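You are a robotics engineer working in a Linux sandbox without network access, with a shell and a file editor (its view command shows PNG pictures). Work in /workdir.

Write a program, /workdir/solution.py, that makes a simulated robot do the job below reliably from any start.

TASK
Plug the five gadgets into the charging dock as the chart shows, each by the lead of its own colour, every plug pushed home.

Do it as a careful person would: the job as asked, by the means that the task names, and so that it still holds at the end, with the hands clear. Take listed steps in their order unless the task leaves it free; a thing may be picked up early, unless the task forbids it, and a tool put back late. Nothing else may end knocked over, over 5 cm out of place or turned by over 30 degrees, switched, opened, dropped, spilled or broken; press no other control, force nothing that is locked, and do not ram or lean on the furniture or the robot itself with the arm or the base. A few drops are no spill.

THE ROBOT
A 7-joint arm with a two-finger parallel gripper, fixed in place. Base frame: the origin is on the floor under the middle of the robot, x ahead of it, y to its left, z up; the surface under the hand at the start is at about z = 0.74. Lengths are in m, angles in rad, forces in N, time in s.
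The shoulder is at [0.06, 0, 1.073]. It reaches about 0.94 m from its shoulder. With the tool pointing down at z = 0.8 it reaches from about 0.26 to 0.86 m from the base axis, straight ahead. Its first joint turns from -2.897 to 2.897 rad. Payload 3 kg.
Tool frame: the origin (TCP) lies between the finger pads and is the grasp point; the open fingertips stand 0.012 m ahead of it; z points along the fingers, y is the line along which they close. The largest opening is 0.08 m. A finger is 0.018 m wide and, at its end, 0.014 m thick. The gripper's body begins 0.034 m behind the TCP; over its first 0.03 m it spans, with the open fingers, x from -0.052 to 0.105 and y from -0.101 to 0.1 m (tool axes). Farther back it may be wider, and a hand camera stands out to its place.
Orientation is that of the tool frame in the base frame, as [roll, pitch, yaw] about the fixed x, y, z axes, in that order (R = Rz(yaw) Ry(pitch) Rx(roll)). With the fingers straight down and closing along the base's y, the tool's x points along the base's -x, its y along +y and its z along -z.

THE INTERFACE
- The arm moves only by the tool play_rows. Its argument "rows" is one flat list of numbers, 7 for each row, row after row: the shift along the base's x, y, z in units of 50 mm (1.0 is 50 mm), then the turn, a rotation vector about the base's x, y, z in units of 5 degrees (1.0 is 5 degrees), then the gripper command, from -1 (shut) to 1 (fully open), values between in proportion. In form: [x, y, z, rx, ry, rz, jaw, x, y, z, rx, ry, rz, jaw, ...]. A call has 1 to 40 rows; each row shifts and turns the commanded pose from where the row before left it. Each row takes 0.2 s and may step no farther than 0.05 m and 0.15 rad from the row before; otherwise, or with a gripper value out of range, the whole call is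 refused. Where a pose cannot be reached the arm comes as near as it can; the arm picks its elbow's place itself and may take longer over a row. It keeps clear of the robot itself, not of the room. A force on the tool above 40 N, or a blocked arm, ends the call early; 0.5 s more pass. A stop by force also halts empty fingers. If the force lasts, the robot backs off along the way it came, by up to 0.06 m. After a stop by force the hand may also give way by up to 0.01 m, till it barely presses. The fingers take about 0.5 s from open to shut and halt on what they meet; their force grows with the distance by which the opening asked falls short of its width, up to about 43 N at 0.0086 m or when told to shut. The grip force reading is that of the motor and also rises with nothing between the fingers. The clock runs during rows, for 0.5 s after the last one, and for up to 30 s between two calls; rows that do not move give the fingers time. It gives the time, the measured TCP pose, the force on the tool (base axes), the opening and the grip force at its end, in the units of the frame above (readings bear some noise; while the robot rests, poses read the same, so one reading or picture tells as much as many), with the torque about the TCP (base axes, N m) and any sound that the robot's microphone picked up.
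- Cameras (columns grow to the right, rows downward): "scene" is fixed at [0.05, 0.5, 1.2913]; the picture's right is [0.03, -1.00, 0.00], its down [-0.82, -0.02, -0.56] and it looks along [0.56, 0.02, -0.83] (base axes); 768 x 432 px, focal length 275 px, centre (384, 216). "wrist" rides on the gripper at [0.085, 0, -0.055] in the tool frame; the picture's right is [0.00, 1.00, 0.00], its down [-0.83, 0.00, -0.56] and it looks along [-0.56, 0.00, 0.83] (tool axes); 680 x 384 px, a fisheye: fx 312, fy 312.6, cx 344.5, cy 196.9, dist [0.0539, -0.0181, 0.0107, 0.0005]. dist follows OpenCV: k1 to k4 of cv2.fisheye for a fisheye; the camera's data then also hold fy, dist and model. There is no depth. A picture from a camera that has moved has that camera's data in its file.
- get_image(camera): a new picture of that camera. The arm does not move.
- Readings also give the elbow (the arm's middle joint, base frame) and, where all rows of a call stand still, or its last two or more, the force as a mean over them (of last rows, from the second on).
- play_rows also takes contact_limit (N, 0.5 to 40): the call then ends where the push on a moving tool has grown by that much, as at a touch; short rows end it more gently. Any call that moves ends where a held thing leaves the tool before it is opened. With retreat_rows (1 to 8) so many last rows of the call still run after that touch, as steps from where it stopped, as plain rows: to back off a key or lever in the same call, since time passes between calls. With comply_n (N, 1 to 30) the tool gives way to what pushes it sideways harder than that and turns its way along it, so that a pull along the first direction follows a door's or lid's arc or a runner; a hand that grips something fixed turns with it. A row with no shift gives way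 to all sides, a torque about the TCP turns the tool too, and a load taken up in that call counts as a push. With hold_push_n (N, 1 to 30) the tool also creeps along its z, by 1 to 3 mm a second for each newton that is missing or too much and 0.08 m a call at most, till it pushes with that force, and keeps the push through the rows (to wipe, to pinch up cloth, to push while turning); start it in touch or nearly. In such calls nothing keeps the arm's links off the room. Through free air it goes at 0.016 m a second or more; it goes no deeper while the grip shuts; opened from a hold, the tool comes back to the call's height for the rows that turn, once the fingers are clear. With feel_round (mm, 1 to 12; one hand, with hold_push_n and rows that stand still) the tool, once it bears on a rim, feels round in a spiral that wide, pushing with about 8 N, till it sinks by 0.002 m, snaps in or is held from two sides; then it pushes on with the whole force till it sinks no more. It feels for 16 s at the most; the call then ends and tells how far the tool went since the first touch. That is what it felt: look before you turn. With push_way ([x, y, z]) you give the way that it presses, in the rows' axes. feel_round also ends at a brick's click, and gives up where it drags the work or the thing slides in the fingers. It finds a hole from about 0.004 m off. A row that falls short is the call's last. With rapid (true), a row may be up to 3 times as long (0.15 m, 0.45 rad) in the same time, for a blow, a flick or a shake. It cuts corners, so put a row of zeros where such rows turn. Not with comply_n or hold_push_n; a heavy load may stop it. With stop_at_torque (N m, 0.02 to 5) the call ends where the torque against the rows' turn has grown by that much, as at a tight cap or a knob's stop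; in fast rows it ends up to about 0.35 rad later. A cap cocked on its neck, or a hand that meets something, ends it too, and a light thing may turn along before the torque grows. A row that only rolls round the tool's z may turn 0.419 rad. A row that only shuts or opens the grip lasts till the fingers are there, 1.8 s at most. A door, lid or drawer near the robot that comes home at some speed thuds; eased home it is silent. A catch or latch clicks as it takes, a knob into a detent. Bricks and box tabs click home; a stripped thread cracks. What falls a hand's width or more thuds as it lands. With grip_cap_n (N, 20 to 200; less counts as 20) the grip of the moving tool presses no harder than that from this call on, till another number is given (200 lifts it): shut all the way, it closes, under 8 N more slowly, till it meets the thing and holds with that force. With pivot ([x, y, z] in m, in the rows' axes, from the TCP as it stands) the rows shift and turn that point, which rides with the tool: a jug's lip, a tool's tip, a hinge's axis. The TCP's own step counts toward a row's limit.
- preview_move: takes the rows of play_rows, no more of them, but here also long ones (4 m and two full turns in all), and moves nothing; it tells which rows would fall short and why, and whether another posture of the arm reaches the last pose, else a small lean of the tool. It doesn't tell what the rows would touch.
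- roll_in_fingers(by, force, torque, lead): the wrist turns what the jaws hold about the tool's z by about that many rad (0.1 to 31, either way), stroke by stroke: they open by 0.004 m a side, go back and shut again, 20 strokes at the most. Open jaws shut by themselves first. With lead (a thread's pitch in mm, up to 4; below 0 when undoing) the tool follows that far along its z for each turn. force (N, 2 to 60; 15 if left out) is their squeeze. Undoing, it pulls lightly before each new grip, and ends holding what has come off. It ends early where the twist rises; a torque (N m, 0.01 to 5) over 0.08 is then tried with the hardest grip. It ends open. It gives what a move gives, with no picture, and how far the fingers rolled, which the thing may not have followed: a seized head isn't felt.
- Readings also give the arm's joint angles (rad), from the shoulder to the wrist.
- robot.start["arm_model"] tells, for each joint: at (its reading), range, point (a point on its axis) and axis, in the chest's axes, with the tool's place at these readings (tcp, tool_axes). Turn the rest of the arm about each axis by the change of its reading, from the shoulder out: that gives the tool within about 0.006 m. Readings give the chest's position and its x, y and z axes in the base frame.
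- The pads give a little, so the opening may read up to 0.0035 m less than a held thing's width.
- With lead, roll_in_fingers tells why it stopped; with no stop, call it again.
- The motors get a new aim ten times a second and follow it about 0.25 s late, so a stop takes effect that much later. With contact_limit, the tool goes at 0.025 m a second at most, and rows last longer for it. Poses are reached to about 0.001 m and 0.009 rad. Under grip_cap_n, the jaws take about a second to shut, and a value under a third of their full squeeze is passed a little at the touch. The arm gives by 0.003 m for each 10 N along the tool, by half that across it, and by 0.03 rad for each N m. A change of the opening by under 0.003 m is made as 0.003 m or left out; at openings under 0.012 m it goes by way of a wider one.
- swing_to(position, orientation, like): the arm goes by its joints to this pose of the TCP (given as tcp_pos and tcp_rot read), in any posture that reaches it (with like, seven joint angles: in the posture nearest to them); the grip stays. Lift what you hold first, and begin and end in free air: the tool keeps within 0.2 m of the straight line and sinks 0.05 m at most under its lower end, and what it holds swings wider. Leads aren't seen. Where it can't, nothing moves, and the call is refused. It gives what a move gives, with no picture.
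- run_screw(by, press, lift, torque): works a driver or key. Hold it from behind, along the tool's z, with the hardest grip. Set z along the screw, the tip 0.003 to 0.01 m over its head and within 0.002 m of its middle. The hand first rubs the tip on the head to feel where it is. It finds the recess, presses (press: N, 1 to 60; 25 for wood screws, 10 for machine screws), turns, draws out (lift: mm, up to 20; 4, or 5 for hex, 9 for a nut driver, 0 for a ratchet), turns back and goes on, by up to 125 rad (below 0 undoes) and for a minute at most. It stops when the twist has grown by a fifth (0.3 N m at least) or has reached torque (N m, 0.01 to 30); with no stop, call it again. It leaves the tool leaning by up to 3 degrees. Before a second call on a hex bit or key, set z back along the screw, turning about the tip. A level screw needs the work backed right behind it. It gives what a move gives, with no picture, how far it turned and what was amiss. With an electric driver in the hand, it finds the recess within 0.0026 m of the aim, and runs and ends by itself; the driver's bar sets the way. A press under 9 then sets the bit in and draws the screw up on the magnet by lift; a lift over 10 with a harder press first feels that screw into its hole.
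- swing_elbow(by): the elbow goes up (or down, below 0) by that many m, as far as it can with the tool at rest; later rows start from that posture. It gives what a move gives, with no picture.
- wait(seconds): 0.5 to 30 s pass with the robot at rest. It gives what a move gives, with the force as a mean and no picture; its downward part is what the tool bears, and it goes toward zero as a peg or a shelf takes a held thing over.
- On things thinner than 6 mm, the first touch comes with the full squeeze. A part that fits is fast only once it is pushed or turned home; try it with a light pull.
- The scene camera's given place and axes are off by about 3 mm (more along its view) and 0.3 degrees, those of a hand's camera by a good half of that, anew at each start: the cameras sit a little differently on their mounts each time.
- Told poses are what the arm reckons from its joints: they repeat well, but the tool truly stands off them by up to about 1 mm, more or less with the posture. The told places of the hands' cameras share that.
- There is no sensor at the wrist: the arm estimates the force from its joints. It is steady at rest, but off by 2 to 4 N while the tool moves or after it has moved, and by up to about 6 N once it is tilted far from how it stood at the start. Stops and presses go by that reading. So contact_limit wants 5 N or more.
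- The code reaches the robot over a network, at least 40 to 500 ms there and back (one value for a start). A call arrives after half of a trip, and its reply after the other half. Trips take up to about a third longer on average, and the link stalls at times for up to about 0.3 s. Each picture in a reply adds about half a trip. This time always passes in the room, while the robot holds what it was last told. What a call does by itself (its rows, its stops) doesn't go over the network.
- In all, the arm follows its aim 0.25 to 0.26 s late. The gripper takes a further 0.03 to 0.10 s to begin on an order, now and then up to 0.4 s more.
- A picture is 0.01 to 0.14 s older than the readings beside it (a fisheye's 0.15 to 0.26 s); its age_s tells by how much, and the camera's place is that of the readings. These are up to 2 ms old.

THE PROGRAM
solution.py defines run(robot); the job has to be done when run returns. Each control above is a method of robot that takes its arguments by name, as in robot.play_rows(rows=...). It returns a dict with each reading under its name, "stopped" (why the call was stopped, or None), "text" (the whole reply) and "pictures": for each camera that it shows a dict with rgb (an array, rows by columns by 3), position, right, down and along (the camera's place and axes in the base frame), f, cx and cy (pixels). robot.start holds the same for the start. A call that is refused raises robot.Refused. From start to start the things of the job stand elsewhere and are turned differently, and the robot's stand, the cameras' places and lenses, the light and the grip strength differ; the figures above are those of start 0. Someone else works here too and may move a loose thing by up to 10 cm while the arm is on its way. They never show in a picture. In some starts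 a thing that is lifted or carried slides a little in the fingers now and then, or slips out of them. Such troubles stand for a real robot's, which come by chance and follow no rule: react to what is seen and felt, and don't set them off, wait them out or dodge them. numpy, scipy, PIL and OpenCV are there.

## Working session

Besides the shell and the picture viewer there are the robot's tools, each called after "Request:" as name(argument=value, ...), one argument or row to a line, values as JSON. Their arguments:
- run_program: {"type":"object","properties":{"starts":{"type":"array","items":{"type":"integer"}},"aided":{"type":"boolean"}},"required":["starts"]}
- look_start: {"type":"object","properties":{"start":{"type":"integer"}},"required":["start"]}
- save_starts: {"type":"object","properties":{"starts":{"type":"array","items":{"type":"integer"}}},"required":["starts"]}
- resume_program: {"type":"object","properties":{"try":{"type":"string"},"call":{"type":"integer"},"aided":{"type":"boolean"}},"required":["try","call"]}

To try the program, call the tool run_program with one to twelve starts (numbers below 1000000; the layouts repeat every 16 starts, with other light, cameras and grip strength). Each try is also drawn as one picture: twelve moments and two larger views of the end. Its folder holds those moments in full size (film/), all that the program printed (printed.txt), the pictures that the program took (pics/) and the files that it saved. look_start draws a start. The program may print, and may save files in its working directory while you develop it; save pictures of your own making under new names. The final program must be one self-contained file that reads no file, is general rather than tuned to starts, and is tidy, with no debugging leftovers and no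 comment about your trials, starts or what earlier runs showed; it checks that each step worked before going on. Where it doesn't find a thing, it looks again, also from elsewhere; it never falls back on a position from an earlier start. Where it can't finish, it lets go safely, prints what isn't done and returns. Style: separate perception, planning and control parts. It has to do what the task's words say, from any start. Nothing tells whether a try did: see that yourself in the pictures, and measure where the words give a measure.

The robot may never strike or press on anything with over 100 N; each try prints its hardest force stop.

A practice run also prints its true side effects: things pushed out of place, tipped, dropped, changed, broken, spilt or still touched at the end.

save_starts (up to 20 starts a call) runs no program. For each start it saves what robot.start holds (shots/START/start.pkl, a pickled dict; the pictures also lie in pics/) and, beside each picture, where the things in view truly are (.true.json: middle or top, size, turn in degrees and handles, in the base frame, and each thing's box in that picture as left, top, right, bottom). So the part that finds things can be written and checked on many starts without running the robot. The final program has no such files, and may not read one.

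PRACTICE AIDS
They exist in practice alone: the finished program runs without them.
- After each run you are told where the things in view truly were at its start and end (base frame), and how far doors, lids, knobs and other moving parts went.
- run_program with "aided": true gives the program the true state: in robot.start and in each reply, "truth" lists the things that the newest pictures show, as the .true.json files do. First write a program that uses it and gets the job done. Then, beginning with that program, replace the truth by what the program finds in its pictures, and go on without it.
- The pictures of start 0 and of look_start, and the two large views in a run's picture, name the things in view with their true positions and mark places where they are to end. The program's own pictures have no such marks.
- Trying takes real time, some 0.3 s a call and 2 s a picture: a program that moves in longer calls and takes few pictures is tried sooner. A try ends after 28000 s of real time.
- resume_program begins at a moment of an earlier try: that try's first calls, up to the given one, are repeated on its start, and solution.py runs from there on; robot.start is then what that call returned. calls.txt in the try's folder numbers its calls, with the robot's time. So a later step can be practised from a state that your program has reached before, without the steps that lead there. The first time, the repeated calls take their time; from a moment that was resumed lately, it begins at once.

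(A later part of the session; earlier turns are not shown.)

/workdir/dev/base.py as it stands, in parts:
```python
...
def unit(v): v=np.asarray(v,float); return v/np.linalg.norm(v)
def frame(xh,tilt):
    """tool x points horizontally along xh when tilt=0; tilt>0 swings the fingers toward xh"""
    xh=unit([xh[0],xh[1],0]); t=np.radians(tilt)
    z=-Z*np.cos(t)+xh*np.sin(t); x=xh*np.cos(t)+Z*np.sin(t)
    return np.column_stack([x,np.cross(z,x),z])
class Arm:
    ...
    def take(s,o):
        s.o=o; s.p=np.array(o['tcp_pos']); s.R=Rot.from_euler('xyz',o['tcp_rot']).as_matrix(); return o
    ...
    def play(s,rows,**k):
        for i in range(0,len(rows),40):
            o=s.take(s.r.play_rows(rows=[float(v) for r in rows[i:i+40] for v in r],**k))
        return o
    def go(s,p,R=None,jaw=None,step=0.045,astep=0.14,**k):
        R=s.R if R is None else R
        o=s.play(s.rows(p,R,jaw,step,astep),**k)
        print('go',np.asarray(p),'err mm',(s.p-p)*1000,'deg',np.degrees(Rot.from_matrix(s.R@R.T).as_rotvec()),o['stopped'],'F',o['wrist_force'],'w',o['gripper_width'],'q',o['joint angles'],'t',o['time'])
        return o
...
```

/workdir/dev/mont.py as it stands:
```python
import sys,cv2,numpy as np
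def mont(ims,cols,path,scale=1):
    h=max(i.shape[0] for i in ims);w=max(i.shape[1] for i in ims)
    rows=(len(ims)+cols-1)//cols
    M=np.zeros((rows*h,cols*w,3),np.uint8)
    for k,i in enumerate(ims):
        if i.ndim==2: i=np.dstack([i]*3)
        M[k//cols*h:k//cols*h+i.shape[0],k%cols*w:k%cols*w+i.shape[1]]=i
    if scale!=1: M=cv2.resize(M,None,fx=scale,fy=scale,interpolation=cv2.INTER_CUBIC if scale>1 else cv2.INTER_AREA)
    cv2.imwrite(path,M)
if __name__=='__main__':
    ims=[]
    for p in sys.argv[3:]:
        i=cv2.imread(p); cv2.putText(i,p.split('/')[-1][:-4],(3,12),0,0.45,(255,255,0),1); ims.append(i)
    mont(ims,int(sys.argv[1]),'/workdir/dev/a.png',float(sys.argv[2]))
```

View /workdir/dev/a.png

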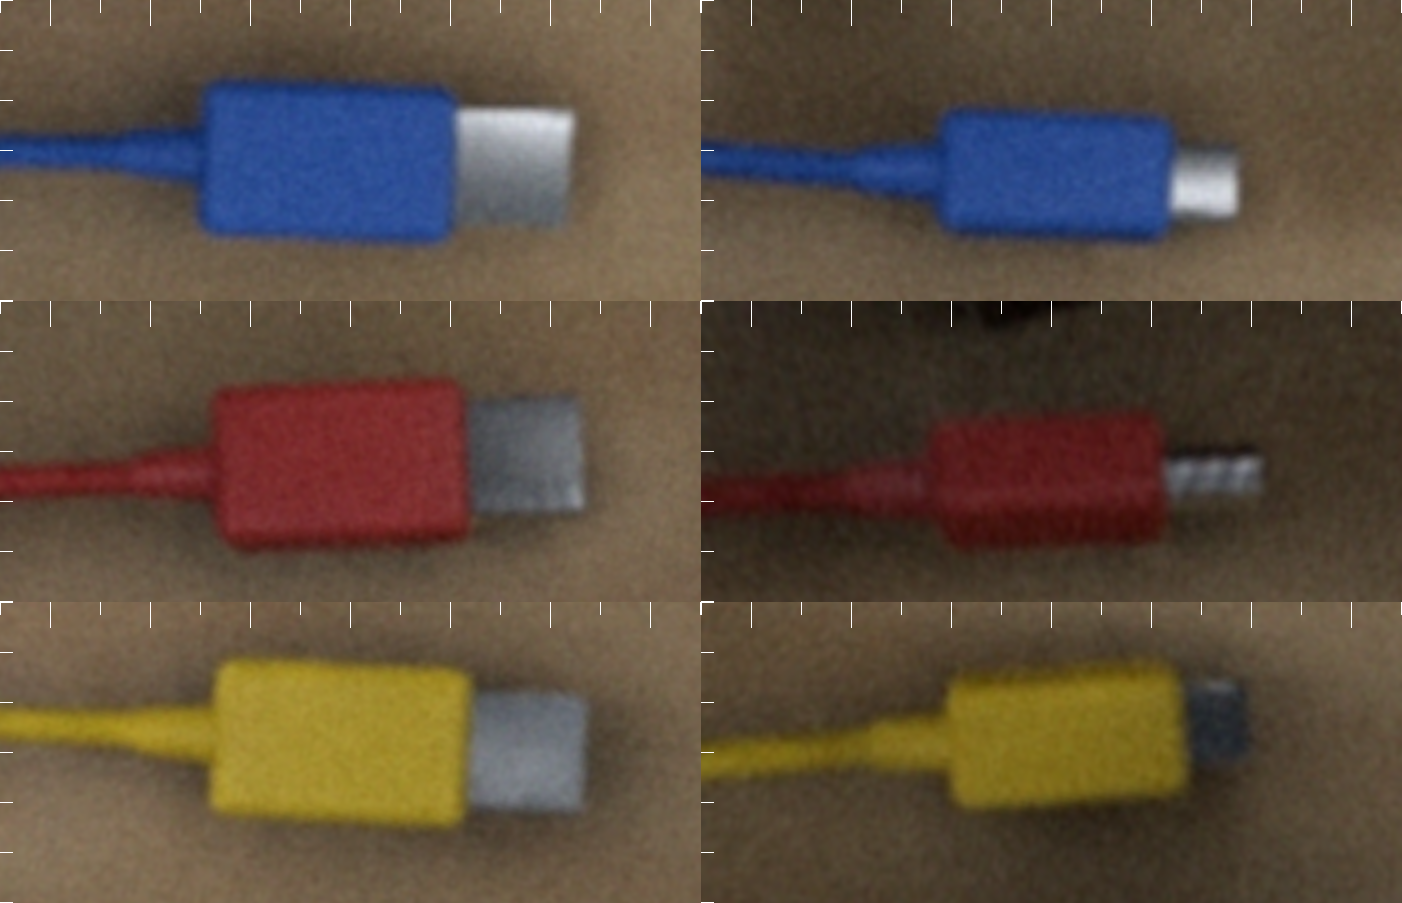

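View /workdir/dev/b.png

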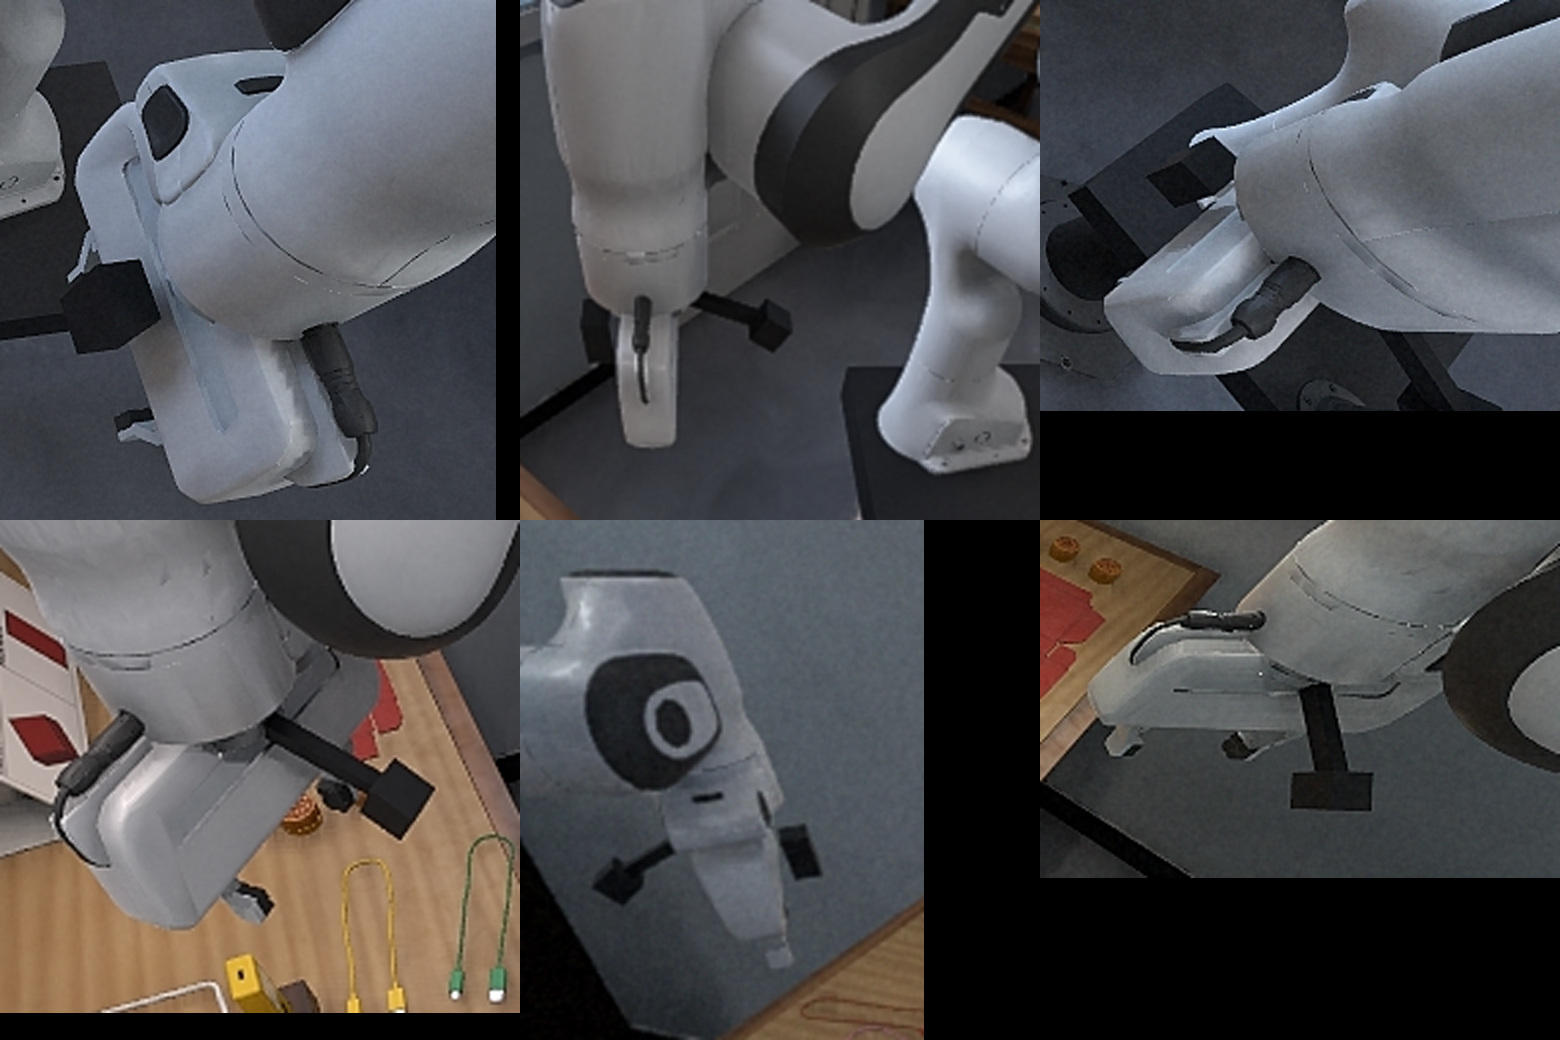

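```bash
cd /workdir && cat > dev/e2.py <<'EOF'
def run(robot):
    a=Arm(robot)
    n=unit([1,1,0]); d=unit([1,-1,0])
    def pic(*cams):
        for c in cams: robot.get_image(camera=c)
    # silhouette: tool y along the scene camera's view
    sc=robot.start['pictures']['scene']
    y=np.array(sc['along']); 
    p=np.array([0.33,0.47,0.97])
    y=unit(p+[0,-0.06,0]-sc['position']); z=unit(np.cross(y,Z)); z=-z if z[1]<0 else z
    a.go([0.36,0.47,1.05],frame([0,-1,0],0),jaw=-0.5); pic('scene','wrist')
    a.go([0.36,0.47,1.12],frame([0,-1,0],0),jaw=-1); pic('scene','wrist')
    A=50
    yaw=np.radians(-46.5); u=np.array([np.cos(yaw),np.sin(yaw),0]); v=np.cross(u,Z)
    B=np.array([0.318,0.437,0.7445])-0.0023*u+0.0005*v
    R=frame(u,A)
    # fingertip centre is 0.006 ahead of tcp
    g=B-u*0.010; g[2]=0.74+0.0148
    a.go(g+Z*0.12,R,jaw=-0.15); pic('wrist')
    a.go(g+Z*0.03,R); pic('wrist','scene')
    a.go(g+Z*0.006,R); pic('wrist')
    o=a.go(g-Z*0.008,R,step=0.002,contact_limit=6); print(o['text']); pic('wrist','scene')
    print(robot.wait(seconds=0.6)['text'])
    a.go(a.p+Z*0.0015,R)
    a.go(a.p,R,jaw=-1); o=a.take(robot.wait(seconds=0.6)); print(o['text']); pic('wrist')
    a.go(a.p+Z*0.03,R,step=0.01); pic('wrist')
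    a.go(a.p+Z*0.08,R,step=0.02); pic('wrist','scene')
    S=np.array([0.472,0.500,0.775])
    R2=frame(-n,A-90)
    a.go(S+Z*0.10-n*0.04,R2,step=0.02,astep=0.08); pic('wrist','scene')
    a.go(S+Z*0.05,R2,step=0.02); pic('wrist','scene')
EOF
cat dev/base.py dev/e2.py > solution.py
```

```text
(no output)
```

Request:
run_program(
  starts=[0],
)

```text
start 0: the program ran to its end; ended at 29 s after 32 calls; force stops 0; side effects: dock lead blue a is still touched; picture: runs/003_start0/film.png
truly, at the start (base frame, m): red lead middle [0.278, 0.75, 0.742]; wide red plug middle [0.317, 0.641, 0.744], turned 37.0 degrees; small red plug middle [0.354, 0.662, 0.745], turned -69.0 degrees; green lead middle [0.581, 0.187, 0.742]; wide green plug middle [0.497, 0.266, 0.744], turned -110.0 degrees; small green plug middle [0.532, 0.29, 0.744], turned 124.0 degrees; blue lead middle [0.259, 0.536, 0.743]; wide blue plug middle [0.318, 0.437, 0.744], turned 20.0 degrees; small blue plug middle [0.348, 0.467, 0.744], turned -56.0 degrees; pink lead middle [0.187, 0.64, 0.742]; wide pink plug middle [0.267, 0.556, 0.744], turned -26.0 degrees; small pink plug middle [0.291, 0.591, 0.744], turned -36.0 degrees; yellow lead middle [0.561, 0.315, 0.742]; wide yellow plug middle [0.45, 0.351, 0.744], turned 142.0 degrees; small yellow plug middle [0.474, 0.385, 0.744], turned 143.0 degrees; music player middle [0.529, 0.557, 0.798], turned -45.0 degrees
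truly, at the end (base frame, m): red lead middle [0.278, 0.75, 0.742]; wide red plug middle [0.317, 0.641, 0.744], turned 37.0 degrees; small red plug middle [0.354, 0.662, 0.745], turned -69.0 degrees; blue lead middle [0.419, 0.57, 0.798]; wide blue plug middle [0.48, 0.508, 0.813], turned 45.0 degrees; small blue plug middle [0.375, 0.461, 0.747], turned 176.0 degrees; pink lead middle [0.187, 0.64, 0.742]; wide pink plug middle [0.267, 0.556, 0.744], turned -39.0 degrees; small pink plug middle [0.291, 0.591, 0.744], turned -36.0 degrees; yellow lead middle [0.561, 0.315, 0.742]; wide yellow plug middle [0.45, 0.351, 0.744], turned 142.0 degrees; small yellow plug middle [0.474, 0.385, 0.744], turned 143.0 degrees; music player middle [0.529, 0.557, 0.798], turned -45.0 degrees; hand warmer middle [0.584, 0.502, 0.797], turned -45.0 degrees; pocket speaker middle [0.474, 0.612, 0.79], turned -45.0 degrees; pocket torch middle [0.639, 0.447, 0.804], turned -45.0 degrees
1.155, 0.737, 0.134, 1.934, -0.888, 1.216, -0.401] t 11.8
time: 11.8
tcp_pos: [0.309, 0.4454, 0.7548]
tcp_rot: [3.138, -0.873, -0.81]
wrist_force: [-1.7, 2.7, 0.6]
ft_torque: [0.03, 0.46, -0.06]
gripper_width: 0.0338
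grasp_force: 0.0
joint angles: [1.155, 0.737, 0.134, 1.934, -0.888, 1.216, -0.401]
elbow: [0.1599, 0.2539, 1.2519]
joints allow a turn about the tool's z of: [3.142, -3.316]
chest position: [0.0, -0.0, 1.0732]
chest axes: [[1.0, 0.0, 0.0], [0.0, 1.0, 0.0], [0.0, 0.0, 1.0]]
stopped in row 6: the force on the tool changed by as much as was asked; the commanded pose now lies on the row's line, as far along as the tool got
time: 13.5
tcp_pos: [0.3091, 0.4454, 0.7548]
tcp_rot: [3.136, -0.873, -0.808]
wrist_force: [-1.4, 2.9, 0.1]
mean force: [-1.43, 2.99, 0.11]
ft_torque: [0.04, 0.47, -0.07]
gripper_width: 0.0341
grasp_force: 0.1
joint angles: [1.155, 0.737, 0.134, 1.934, -0.888, 1.216, -0.401]
elbow: [0.1599, 0.2539, 1.2519]
chest position: [0.0, -0.0, 1.0732]
chest axes: [[1.0, 0.0, 0.0], [0.0, 1.0, 0.0], [0.0, 0.0, 1.0]]
go [0.309  0.4454 0.7563] err mm [ 0.2 -0.2 -0.5] deg [0.419  0.114  0.5644] None F [-1.7, 1.6, -0.2] w 0.0341 q [1.154, 0.728, 0.134, 1.946, -0.897, 1.203, -0.4] t 14.4
go [0.3092 0.4452 0.7558] err mm [-0.3  0.2  0.5] deg [-0.0814 -0.3591 -0.0646] None F [-3.3, 2.1, 2.3] w 0.0149 q [1.159, 0.733, 0.133, 1.936, -0.89, 1.22, -0.396] t 15.7
time: 17.0
tcp_pos: [0.3089, 0.4454, 0.7563]
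tcp_rot: [-3.136, -0.878, -0.817]
wrist_force: [-3.2, 2.2, 2.3]
mean force: [-3.26, 2.18, 2.31]
ft_torque: [0.3, 0.39, -0.02]
gripper_width: 0.0149
grasp_force: 42.4
joint angles: [1.159, 0.733, 0.133, 1.936, -0.89, 1.22, -0.396]
elbow: [0.159, 0.254, 1.2531]
chest position: [0.0, -0.0, 1.0732]
chest axes: [[1.0, 0.0, 0.0], [0.0, 1.0, 0.0], [0.0, 0.0, 1.0]]
go [0.3089 0.4454 0.7863] err mm [ 0.3 -0.4 -0.4] deg [-0.1137  0.176  -0.5561] None F [-2.5, 1.5, -1.7] w 0.0149 q [1.147, 0.663, 0.147, 1.965, -0.864, 1.25, -0.431] t 18.6
go [0.3092 0.445  0.8659] err mm [-0.1 -0.5  0.2] deg [-0.1052  0.0824  0.1619] None F [-1.2, 2.3, 0.9] w 0.0149 q [1.129, 0.482, 0.178, 2.025, -0.822, 1.33, -0.524] t 20.3
go [0.4437 0.4717 0.875 ] err mm [ 1.2843  0.1843 -0.2   ] deg [-0.0352 -0.1872  0.1652] None F [-2.5, -0.1, 2.3] w 0.0149 q [1.555, 0.634, -0.834, 2.288, -0.763, -0.466, 1.037] t 26.7
go [0.472 0.5   0.825] err mm [-0.6 -0.3 -0.3] deg [-0.0982 -0.2489 -0.4242] None F [-2.1, -2.1, 2.5] w 0.0149 q [1.433, 0.808, -0.716, 2.112, -0.709, -0.476, 1.058] t 28.6
```

```bash
cd /workdir/runs/003_start0/pics; ls *.png | tr '\n' ' '; head -8 ../printed.txt; python3 ../../../dev/mont.py 3 0.85 $(ls *wrist.png | tail -n +2); cp ../../../dev/a.png ../../../dev/b.png;  python3 ../../../dev/mont.py 2 1 $(ls *scene.png | tail -n +2 | sed -n '1p;2p;4p;5p;6p;7p')
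```

```text
000_scene.png 000_wrist.png 002_scene.png 003_wrist.png 005_scene.png 006_wrist.png 008_wrist.png 010_wrist.png 011_scene.png 013_wrist.png 015_wrist.png 016_scene.png 021_wrist.png 024_wrist.png 026_wrist.png 027_scene.png 030_wrist.png 031_scene.png 033_wrist.png 034_scene.png go [0.36 0.47 1.05] err mm [-0.2 -0.2 -0.2] deg [-0.2865 -0.0912 -0.0114] None F [0.8, -0.3, 0.0] w 0.0202 q [0.887, 0.051, 0.119, 2.061, -0.012, 1.033, -0.56] t 3.0
go [0.36 0.47 1.12] err mm [ 0.4  0.1 -0.5] deg [ 0.2291 -0.0343 -0.1836] None F [-0.9, 0.6, 0.3] w 0.0 q [0.876, -0.003, 0.126, 1.948, 0.002, 1.194, -0.565] t 4.5
go [0.3092 0.4456 0.8748] err mm [ 0.1294  0.5221 -0.2   ] deg [-0.0637  0.1221 -0.0099] None F [-1.9, 1.4, 0.0] w 0.0341 q [1.145, 0.466, 0.164, 2.023, -0.81, 1.339, -0.538] t 7.3
go [0.3092 0.4456 0.7848] err mm [-0.2706  0.4221  1.1   ] deg [-0.1465  0.0432 -0.1247] None F [-1.7, 2.6, 0.7] w 0.0341 q [1.154, 0.663, 0.143, 1.965, -0.867, 1.246, -0.433] t 8.6
go [0.3092 0.4456 0.7608] err mm [-0.0706 -0.8779 -0.5   ] deg [-0.1051  0.0826 -0.0673] None F [-2.9, 1.7, -0.8] w 0.0341 q [1.155, 0.721, 0.134, 1.943, -0.885, 1.22, -0.407] t 9.8
go [0.3092 0.4456 0.7468] err mm [-0.1706 -0.1779  8.    ] deg [-0.1051  0.0826 -0.0673] stopped in row 6: the force on the tool changed by as much as was asked; the commanded pose now lies on the row's line, as far along as the tool got F [-1.7, 2.7, 0.6] w 0.0338 q [1.155, 0.737, 0.134, 1.934, -0.888, 1.216, -0.401] t 11.8
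time: 11.8
tcp_pos: [0.309, 0.4454, 0.7548]
```

View /workdir/dev/b.png

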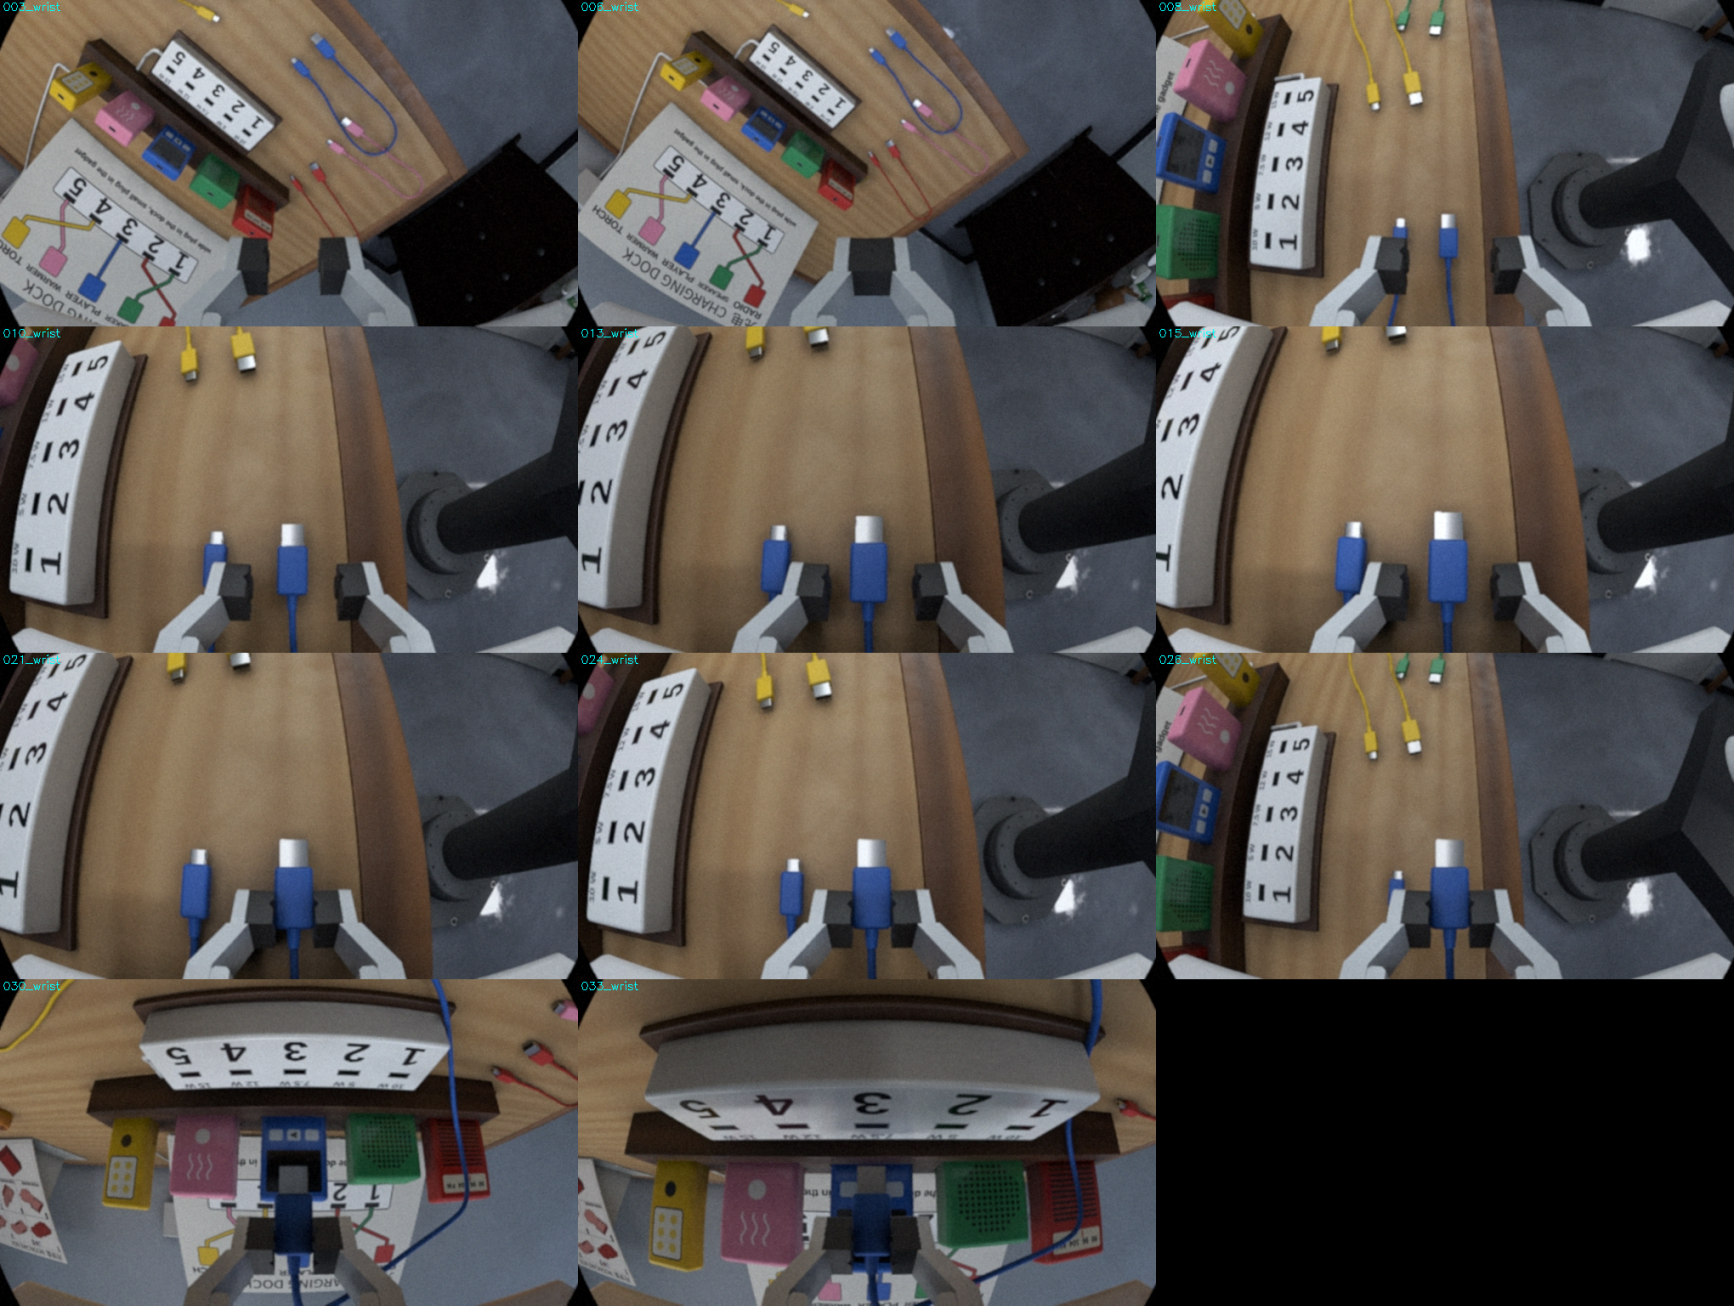

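View /workdir/dev/a.png

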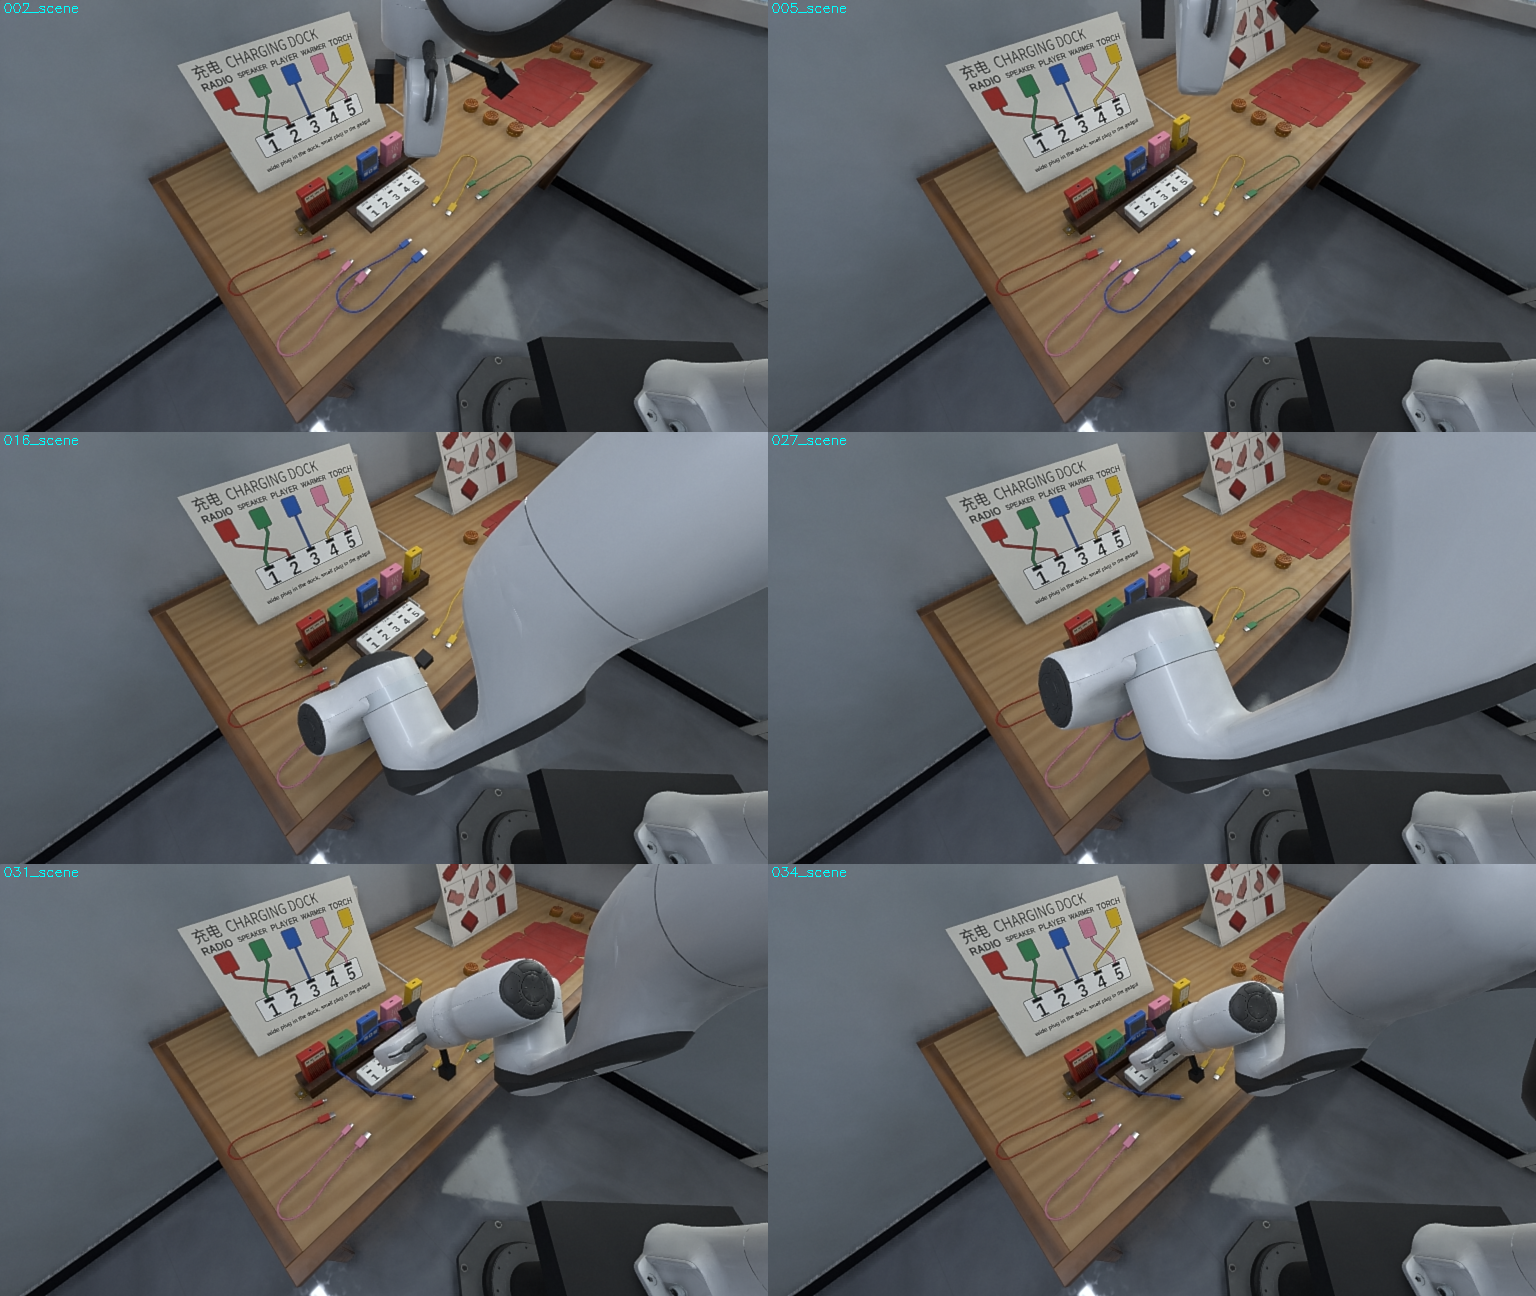

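```bash
cd /workdir && tail -3 runs/003_start0/calls.txt && cat > dev/e3.py <<'EOF'
def run(robot):
    a=Arm(robot); a.jaw=-1
    n=unit([1,1,0]); d=unit([1,-1,0])
    def pic(*cams):
        for c in cams: robot.get_image(camera=c)
    def step(v,k=1,**kw):
        p=a.p.copy(); R=a.R.copy()
        o=a.play([list(np.asarray(v)/k/0.05)+[0,0,0,a.jaw]]*k,**kw)
        print('step',np.asarray(v)*1000,'moved',(a.p-p)*1000,np.degrees(Rot.from_matrix(a.R@R.T).as_rotvec()),'p',a.p,'F',o['wrist_force'],o['ft_torque'],o['stopped'],o['time'])
        return o
    for i in range(4): step([0.0003,0,0])
    for i in range(4): step([-0.0003,0,0])
    for i in range(3): step([0,0.0005,0])
    for i in range(3): step([0,-0.0005,0])
    step([0,0,0]);step([0,0,0])
    S=np.array([0.4719,0.5002,0.775])
    T=S-0.0118*n
    step([T[0]-a.p[0],T[1]-a.p[1],0],2); pic('wrist')
    step([0,0,-0.011],3); pic('wrist')
    o=step([0,0,-0.016],8,contact_limit=6); print(o['text']); pic('wrist')
    o=step([0,0,0],5,hold_push_n=20,feel_round=3,push_way=[0,0,-1]); print(o['text']); pic('wrist')
    o=step([0,0,0],8,hold_push_n=28,push_way=[0,0,-1]); print(o['text']); pic('wrist')
EOF
cat dev/base.py dev/e3.py > solution.py
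```

```text
30 28.6 s play_rows
31 28.7 s get_image
32 28.9 s get_image
```

Request:
resume_program(
  try="003_start0",
  call=30,
)

```text
start 0: the program ran to its end; ended at 67 s after 26 calls; force stops 0; side effects: dock lead blue a is still touched; picture: runs/004_start0/film.png
truly, at the start (base frame, m): red lead middle [0.278, 0.75, 0.742]; wide red plug middle [0.317, 0.641, 0.744], turned 37.0 degrees; small red plug middle [0.354, 0.662, 0.745], turned -69.0 degrees; green lead middle [0.581, 0.187, 0.742]; wide green plug middle [0.497, 0.266, 0.744], turned -110.0 degrees; small green plug middle [0.532, 0.29, 0.744], turned 124.0 degrees; blue lead middle [0.259, 0.536, 0.743]; wide blue plug middle [0.318, 0.437, 0.744], turned 20.0 degrees; small blue plug middle [0.348, 0.467, 0.744], turned -56.0 degrees; pink lead middle [0.187, 0.64, 0.742]; wide pink plug middle [0.267, 0.556, 0.744], turned -26.0 degrees; small pink plug middle [0.291, 0.591, 0.744], turned -36.0 degrees; yellow lead middle [0.561, 0.315, 0.742]; wide yellow plug middle [0.45, 0.351, 0.744], turned 142.0 degrees; small yellow plug middle [0.474, 0.385, 0.744], turned 143.0 degrees; music player middle [0.529, 0.557, 0.798], turned -45.0 degrees
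truly, at the end (base frame, m): red lead middle [0.278, 0.75, 0.742]; wide red plug middle [0.317, 0.641, 0.744], turned 37.0 degrees; small red plug middle [0.354, 0.662, 0.745], turned -69.0 degrees; blue lead middle [0.417, 0.567, 0.79]; wide blue plug middle [0.471, 0.494, 0.796], turned 45.0 degrees; small blue plug middle [0.375, 0.461, 0.747], turned 175.0 degrees; pink lead middle [0.187, 0.64, 0.742]; wide pink plug middle [0.267, 0.556, 0.744], turned -39.0 degrees; small pink plug middle [0.291, 0.591, 0.744], turned -36.0 degrees; yellow lead middle [0.561, 0.315, 0.742]; wide yellow plug middle [0.45, 0.351, 0.744], turned 142.0 degrees; small yellow plug middle [0.474, 0.385, 0.744], turned 143.0 degrees; music player middle [0.529, 0.557, 0.798], turned -45.0 degrees; hand warmer middle [0.584, 0.502, 0.797], turned -45.0 degrees; pocket speaker middle [0.474, 0.612, 0.79], turned -45.0 degrees; pocket torch middle [0.639, 0.447, 0.804], turned -45.0 degrees
2.2] [0.19, 0.11, 0.04] None 42.1
step [-7.6439 -8.7439  0.    ] moved [-8.1 -9.7  0. ] [ 0.0808 -0.0813 -0.1146] p [0.4631 0.4909 0.8246] F [-2.6, -0.7, 3.2] [0.28, 0.25, -0.04] None 43.2
step [  0.   0. -11.] moved [  0.7   0.6 -10.9] [-0.0497  0.1122  0.1515] p [0.4638 0.4915 0.8137] F [-3.1, -0.7, 2.6] [0.2, 0.07, 0.05] None 44.6
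step [  0.   0. -16.] moved [-0.1 -0.1 -5.3] [0. 0. 0.] p [0.4637 0.4914 0.8084] F [-2.0, -1.1, 3.2] [0.21, 0.14, 0.18] stopped in row 5: the force on the tool changed by as much as was asked; the commanded pose now lies on the row's line, as far along as the tool got 46.6
time: 46.6
tcp_pos: [0.4637, 0.4914, 0.8084]
tcp_rot: [-3.137, 0.698, -2.358]
wrist_force: [-2.0, -1.1, 3.2]
ft_torque: [0.21, 0.14, 0.18]
gripper_width: 0.0149
grasp_force: 43.0
joint angles: [1.464, 0.852, -0.733, 2.142, -0.642, -0.525, 1.03]
elbow: [0.1451, 0.271, 1.235]
joints allow a turn about the tool's z of: [2.793, -4.887]
chest position: [0.0, -0.0, 1.0732]
chest axes: [[1.0, 0.0, 0.0], [0.0, 1.0, 0.0], [0.0, 0.0, 1.0]]
stopped in row 5: the force on the tool changed by as much as was asked; the commanded pose now lies on the row's line, as far along as the tool got
step [0 0 0] moved [ 1.4 -3.6 -1.1] [ 0.4926 -0.2383 -0.3607] p [0.4651 0.4878 0.8073] F [1.4, 1.3, 10.5] [0.09, -0.01, -0.06] None 64.0
time: 64.0
tcp_pos: [0.4651, 0.4878, 0.8073]
tcp_rot: [3.142, 0.707, -2.367]
wrist_force: [1.4, 1.3, 10.5]
mean force: [-1.96, -1.04, 10.52]
ft_torque: [0.09, -0.01, -0.06]
gripper_width: 0.0149
grasp_force: 42.9
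joint angles: [1.431, 0.834, -0.686, 2.162, -0.564, -0.529, 0.937]
elbow: [0.15, 0.267, 1.2381]
joints allow a turn about the tool's z of: [2.793, -4.712]
the tool went since the first touch: [0.0014, -0.0034, -0.0011]
chest position: [0.0, -0.0001, 1.0732]
chest axes: [[1.0, 0.0, 0.0], [0.0, 1.0, 0.0001], [0.0, -0.0001, 1.0]]
step [0 0 0] moved [-0.3 -0.1  0. ] [ 0.2631 -0.1429  0.533 ] p [0.4648 0.4877 0.8073] F [0.0, -0.9, 26.7] [0.06, -0.05, -0.08] None 66.5
time: 66.5
tcp_pos: [0.4648, 0.4877, 0.8073]
tcp_rot: [3.14, 0.712, -2.359]
wrist_force: [0.0, -0.9, 26.7]
mean force: [-0.12, -1.64, 26.01]
ft_torque: [0.06, -0.05, -0.08]
gripper_width: 0.0149
grasp_force: 42.7
joint angles: [1.428, 0.838, -0.684, 2.162, -0.56, -0.539, 0.929]
elbow: [0.1511, 0.2671, 1.237]
joints allow a turn about the tool's z of: [2.793, -4.712]
chest position: [-0.0003, -0.0004, 1.0732]
chest axes: [[1.0, 0.0, 0.0003], [0.0, 1.0, 0.0004], [-0.0003, -0.0004, 1.0]]
```

```bash
cd /workdir/runs/004_start0/pics; grep step ../printed.txt | head -17; ls; python3 ../../../dev/mont.py 2 1.2 $(ls *wrist.png | tail -n 4)
```

```text
step [0.3 0.  0. ] moved [-0.3 -0.2  0. ] [-0.0808  0.0813  0.1146] p [0.471  0.4994 0.8245] F [-2.1, -1.9, 2.5] [0.17, 0.13, 0.32] None 29.4
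step [0.3 0.  0. ] moved [0.  0.1 0. ] [0. 0. 0.] p [0.471  0.4995 0.8245] F [-2.1, -2.0, 2.4] [0.18, 0.13, 0.33] None 30.2
step [0.3 0.  0. ] moved [1.1 0.  0.4] [0. 0. 0.] p [0.4721 0.4995 0.8249] F [-2.6, -2.2, 2.2] [0.24, 0.12, 0.07] None 31.1
step [0.3 0.  0. ] moved [0. 0. 0.] [0. 0. 0.] p [0.4721 0.4995 0.8249] F [-2.5, -2.1, 2.1] [0.23, 0.12, 0.07] None 31.9
step [-0.3  0.   0. ] moved [0. 0. 0.] [0. 0. 0.] p [0.4721 0.4995 0.8249] F [-2.5, -2.2, 2.2] [0.23, 0.13, 0.08] None 32.8
step [-0.3  0.   0. ] moved [0. 0. 0.] [0. 0. 0.] p [0.4721 0.4995 0.8249] F [-2.6, -2.2, 2.2] [0.23, 0.12, 0.08] None 33.7
step [-0.3  0.   0. ] moved [-1.1  0.1 -0.1] [0. 0. 0.] p [0.471  0.4996 0.8248] F [-2.0, -2.0, 2.1] [0.25, 0.21, 0.15] None 34.5
step [-0.3  0.   0. ] moved [0.  0.1 0. ] [0. 0. 0.] p [0.471  0.4997 0.8248] F [-2.1, -2.0, 2.0] [0.26, 0.19, 0.14] None 35.4
step [0.  0.5 0. ] moved [ 0.1  1.1 -0.1] [ 0.0498 -0.1121 -0.0369] p [0.4711 0.5008 0.8247] F [-1.8, -1.7, 2.2] [0.25, 0.25, 0.21] None 36.2
step [0.  0.5 0. ] moved [0. 0. 0.] [-0.0809  0.0812 -0.    ] p [0.4711 0.5008 0.8247] F [-1.8, -1.8, 2.5] [0.24, 0.26, 0.22] None 37.1
step [0.  0.5 0. ] moved [-0.1  0.8 -0.2] [0. 0. 0.] p [0.471  0.5016 0.8245] F [-1.7, -0.9, 2.8] [0.2, 0.25, 0.14] None 37.9
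step [ 0.  -0.5  0. ] moved [0. 0. 0.] [0. 0. 0.] p [0.471  0.5016 0.8245] F [-1.6, -0.9, 2.6] [0.21, 0.25, 0.15] None 38.7
step [ 0.  -0.5  0. ] moved [ 0.2 -1.   0.1] [ 0.0809 -0.0812  0.    ] p [0.4712 0.5006 0.8246] F [-3.0, -0.4, 2.2] [0.18, 0.11, 0.03] None 39.6
step [ 0.  -0.5  0. ] moved [0. 0. 0.] [-0.0809  0.0812 -0.    ] p [0.4712 0.5006 0.8246] F [-3.0, -0.5, 2.1] [0.19, 0.1, 0.03] None 40.4
step [0 0 0] moved [0. 0. 0.] [0. 0. 0.] p [0.4712 0.5006 0.8246] F [-2.9, -0.5, 2.2] [0.19, 0.12, 0.04] None 41.3
step [0 0 0] moved [0. 0. 0.] [0. 0. 0.] p [0.4712 0.5006 0.8246] F [-2.9, -0.5, 2.2] [0.19, 0.11, 0.04] None 42.1
step [-7.6439 -8.7439  0.    ] moved [-8.1 -9.7  0. ] [ 0.0808 -0.0813 -0.1146] p [0.4631 0.4909 0.8246] F [-2.6, -0.7, 3.2] [0.28, 0.25, -0.04] None 43.2
056_wrist.json
056_wrist.png
058_wrist.json
058_wrist.png
060_wrist.json
060_wrist.png
063_wrist.json
063_wrist.png
065_wrist.json
065_wrist.png
```

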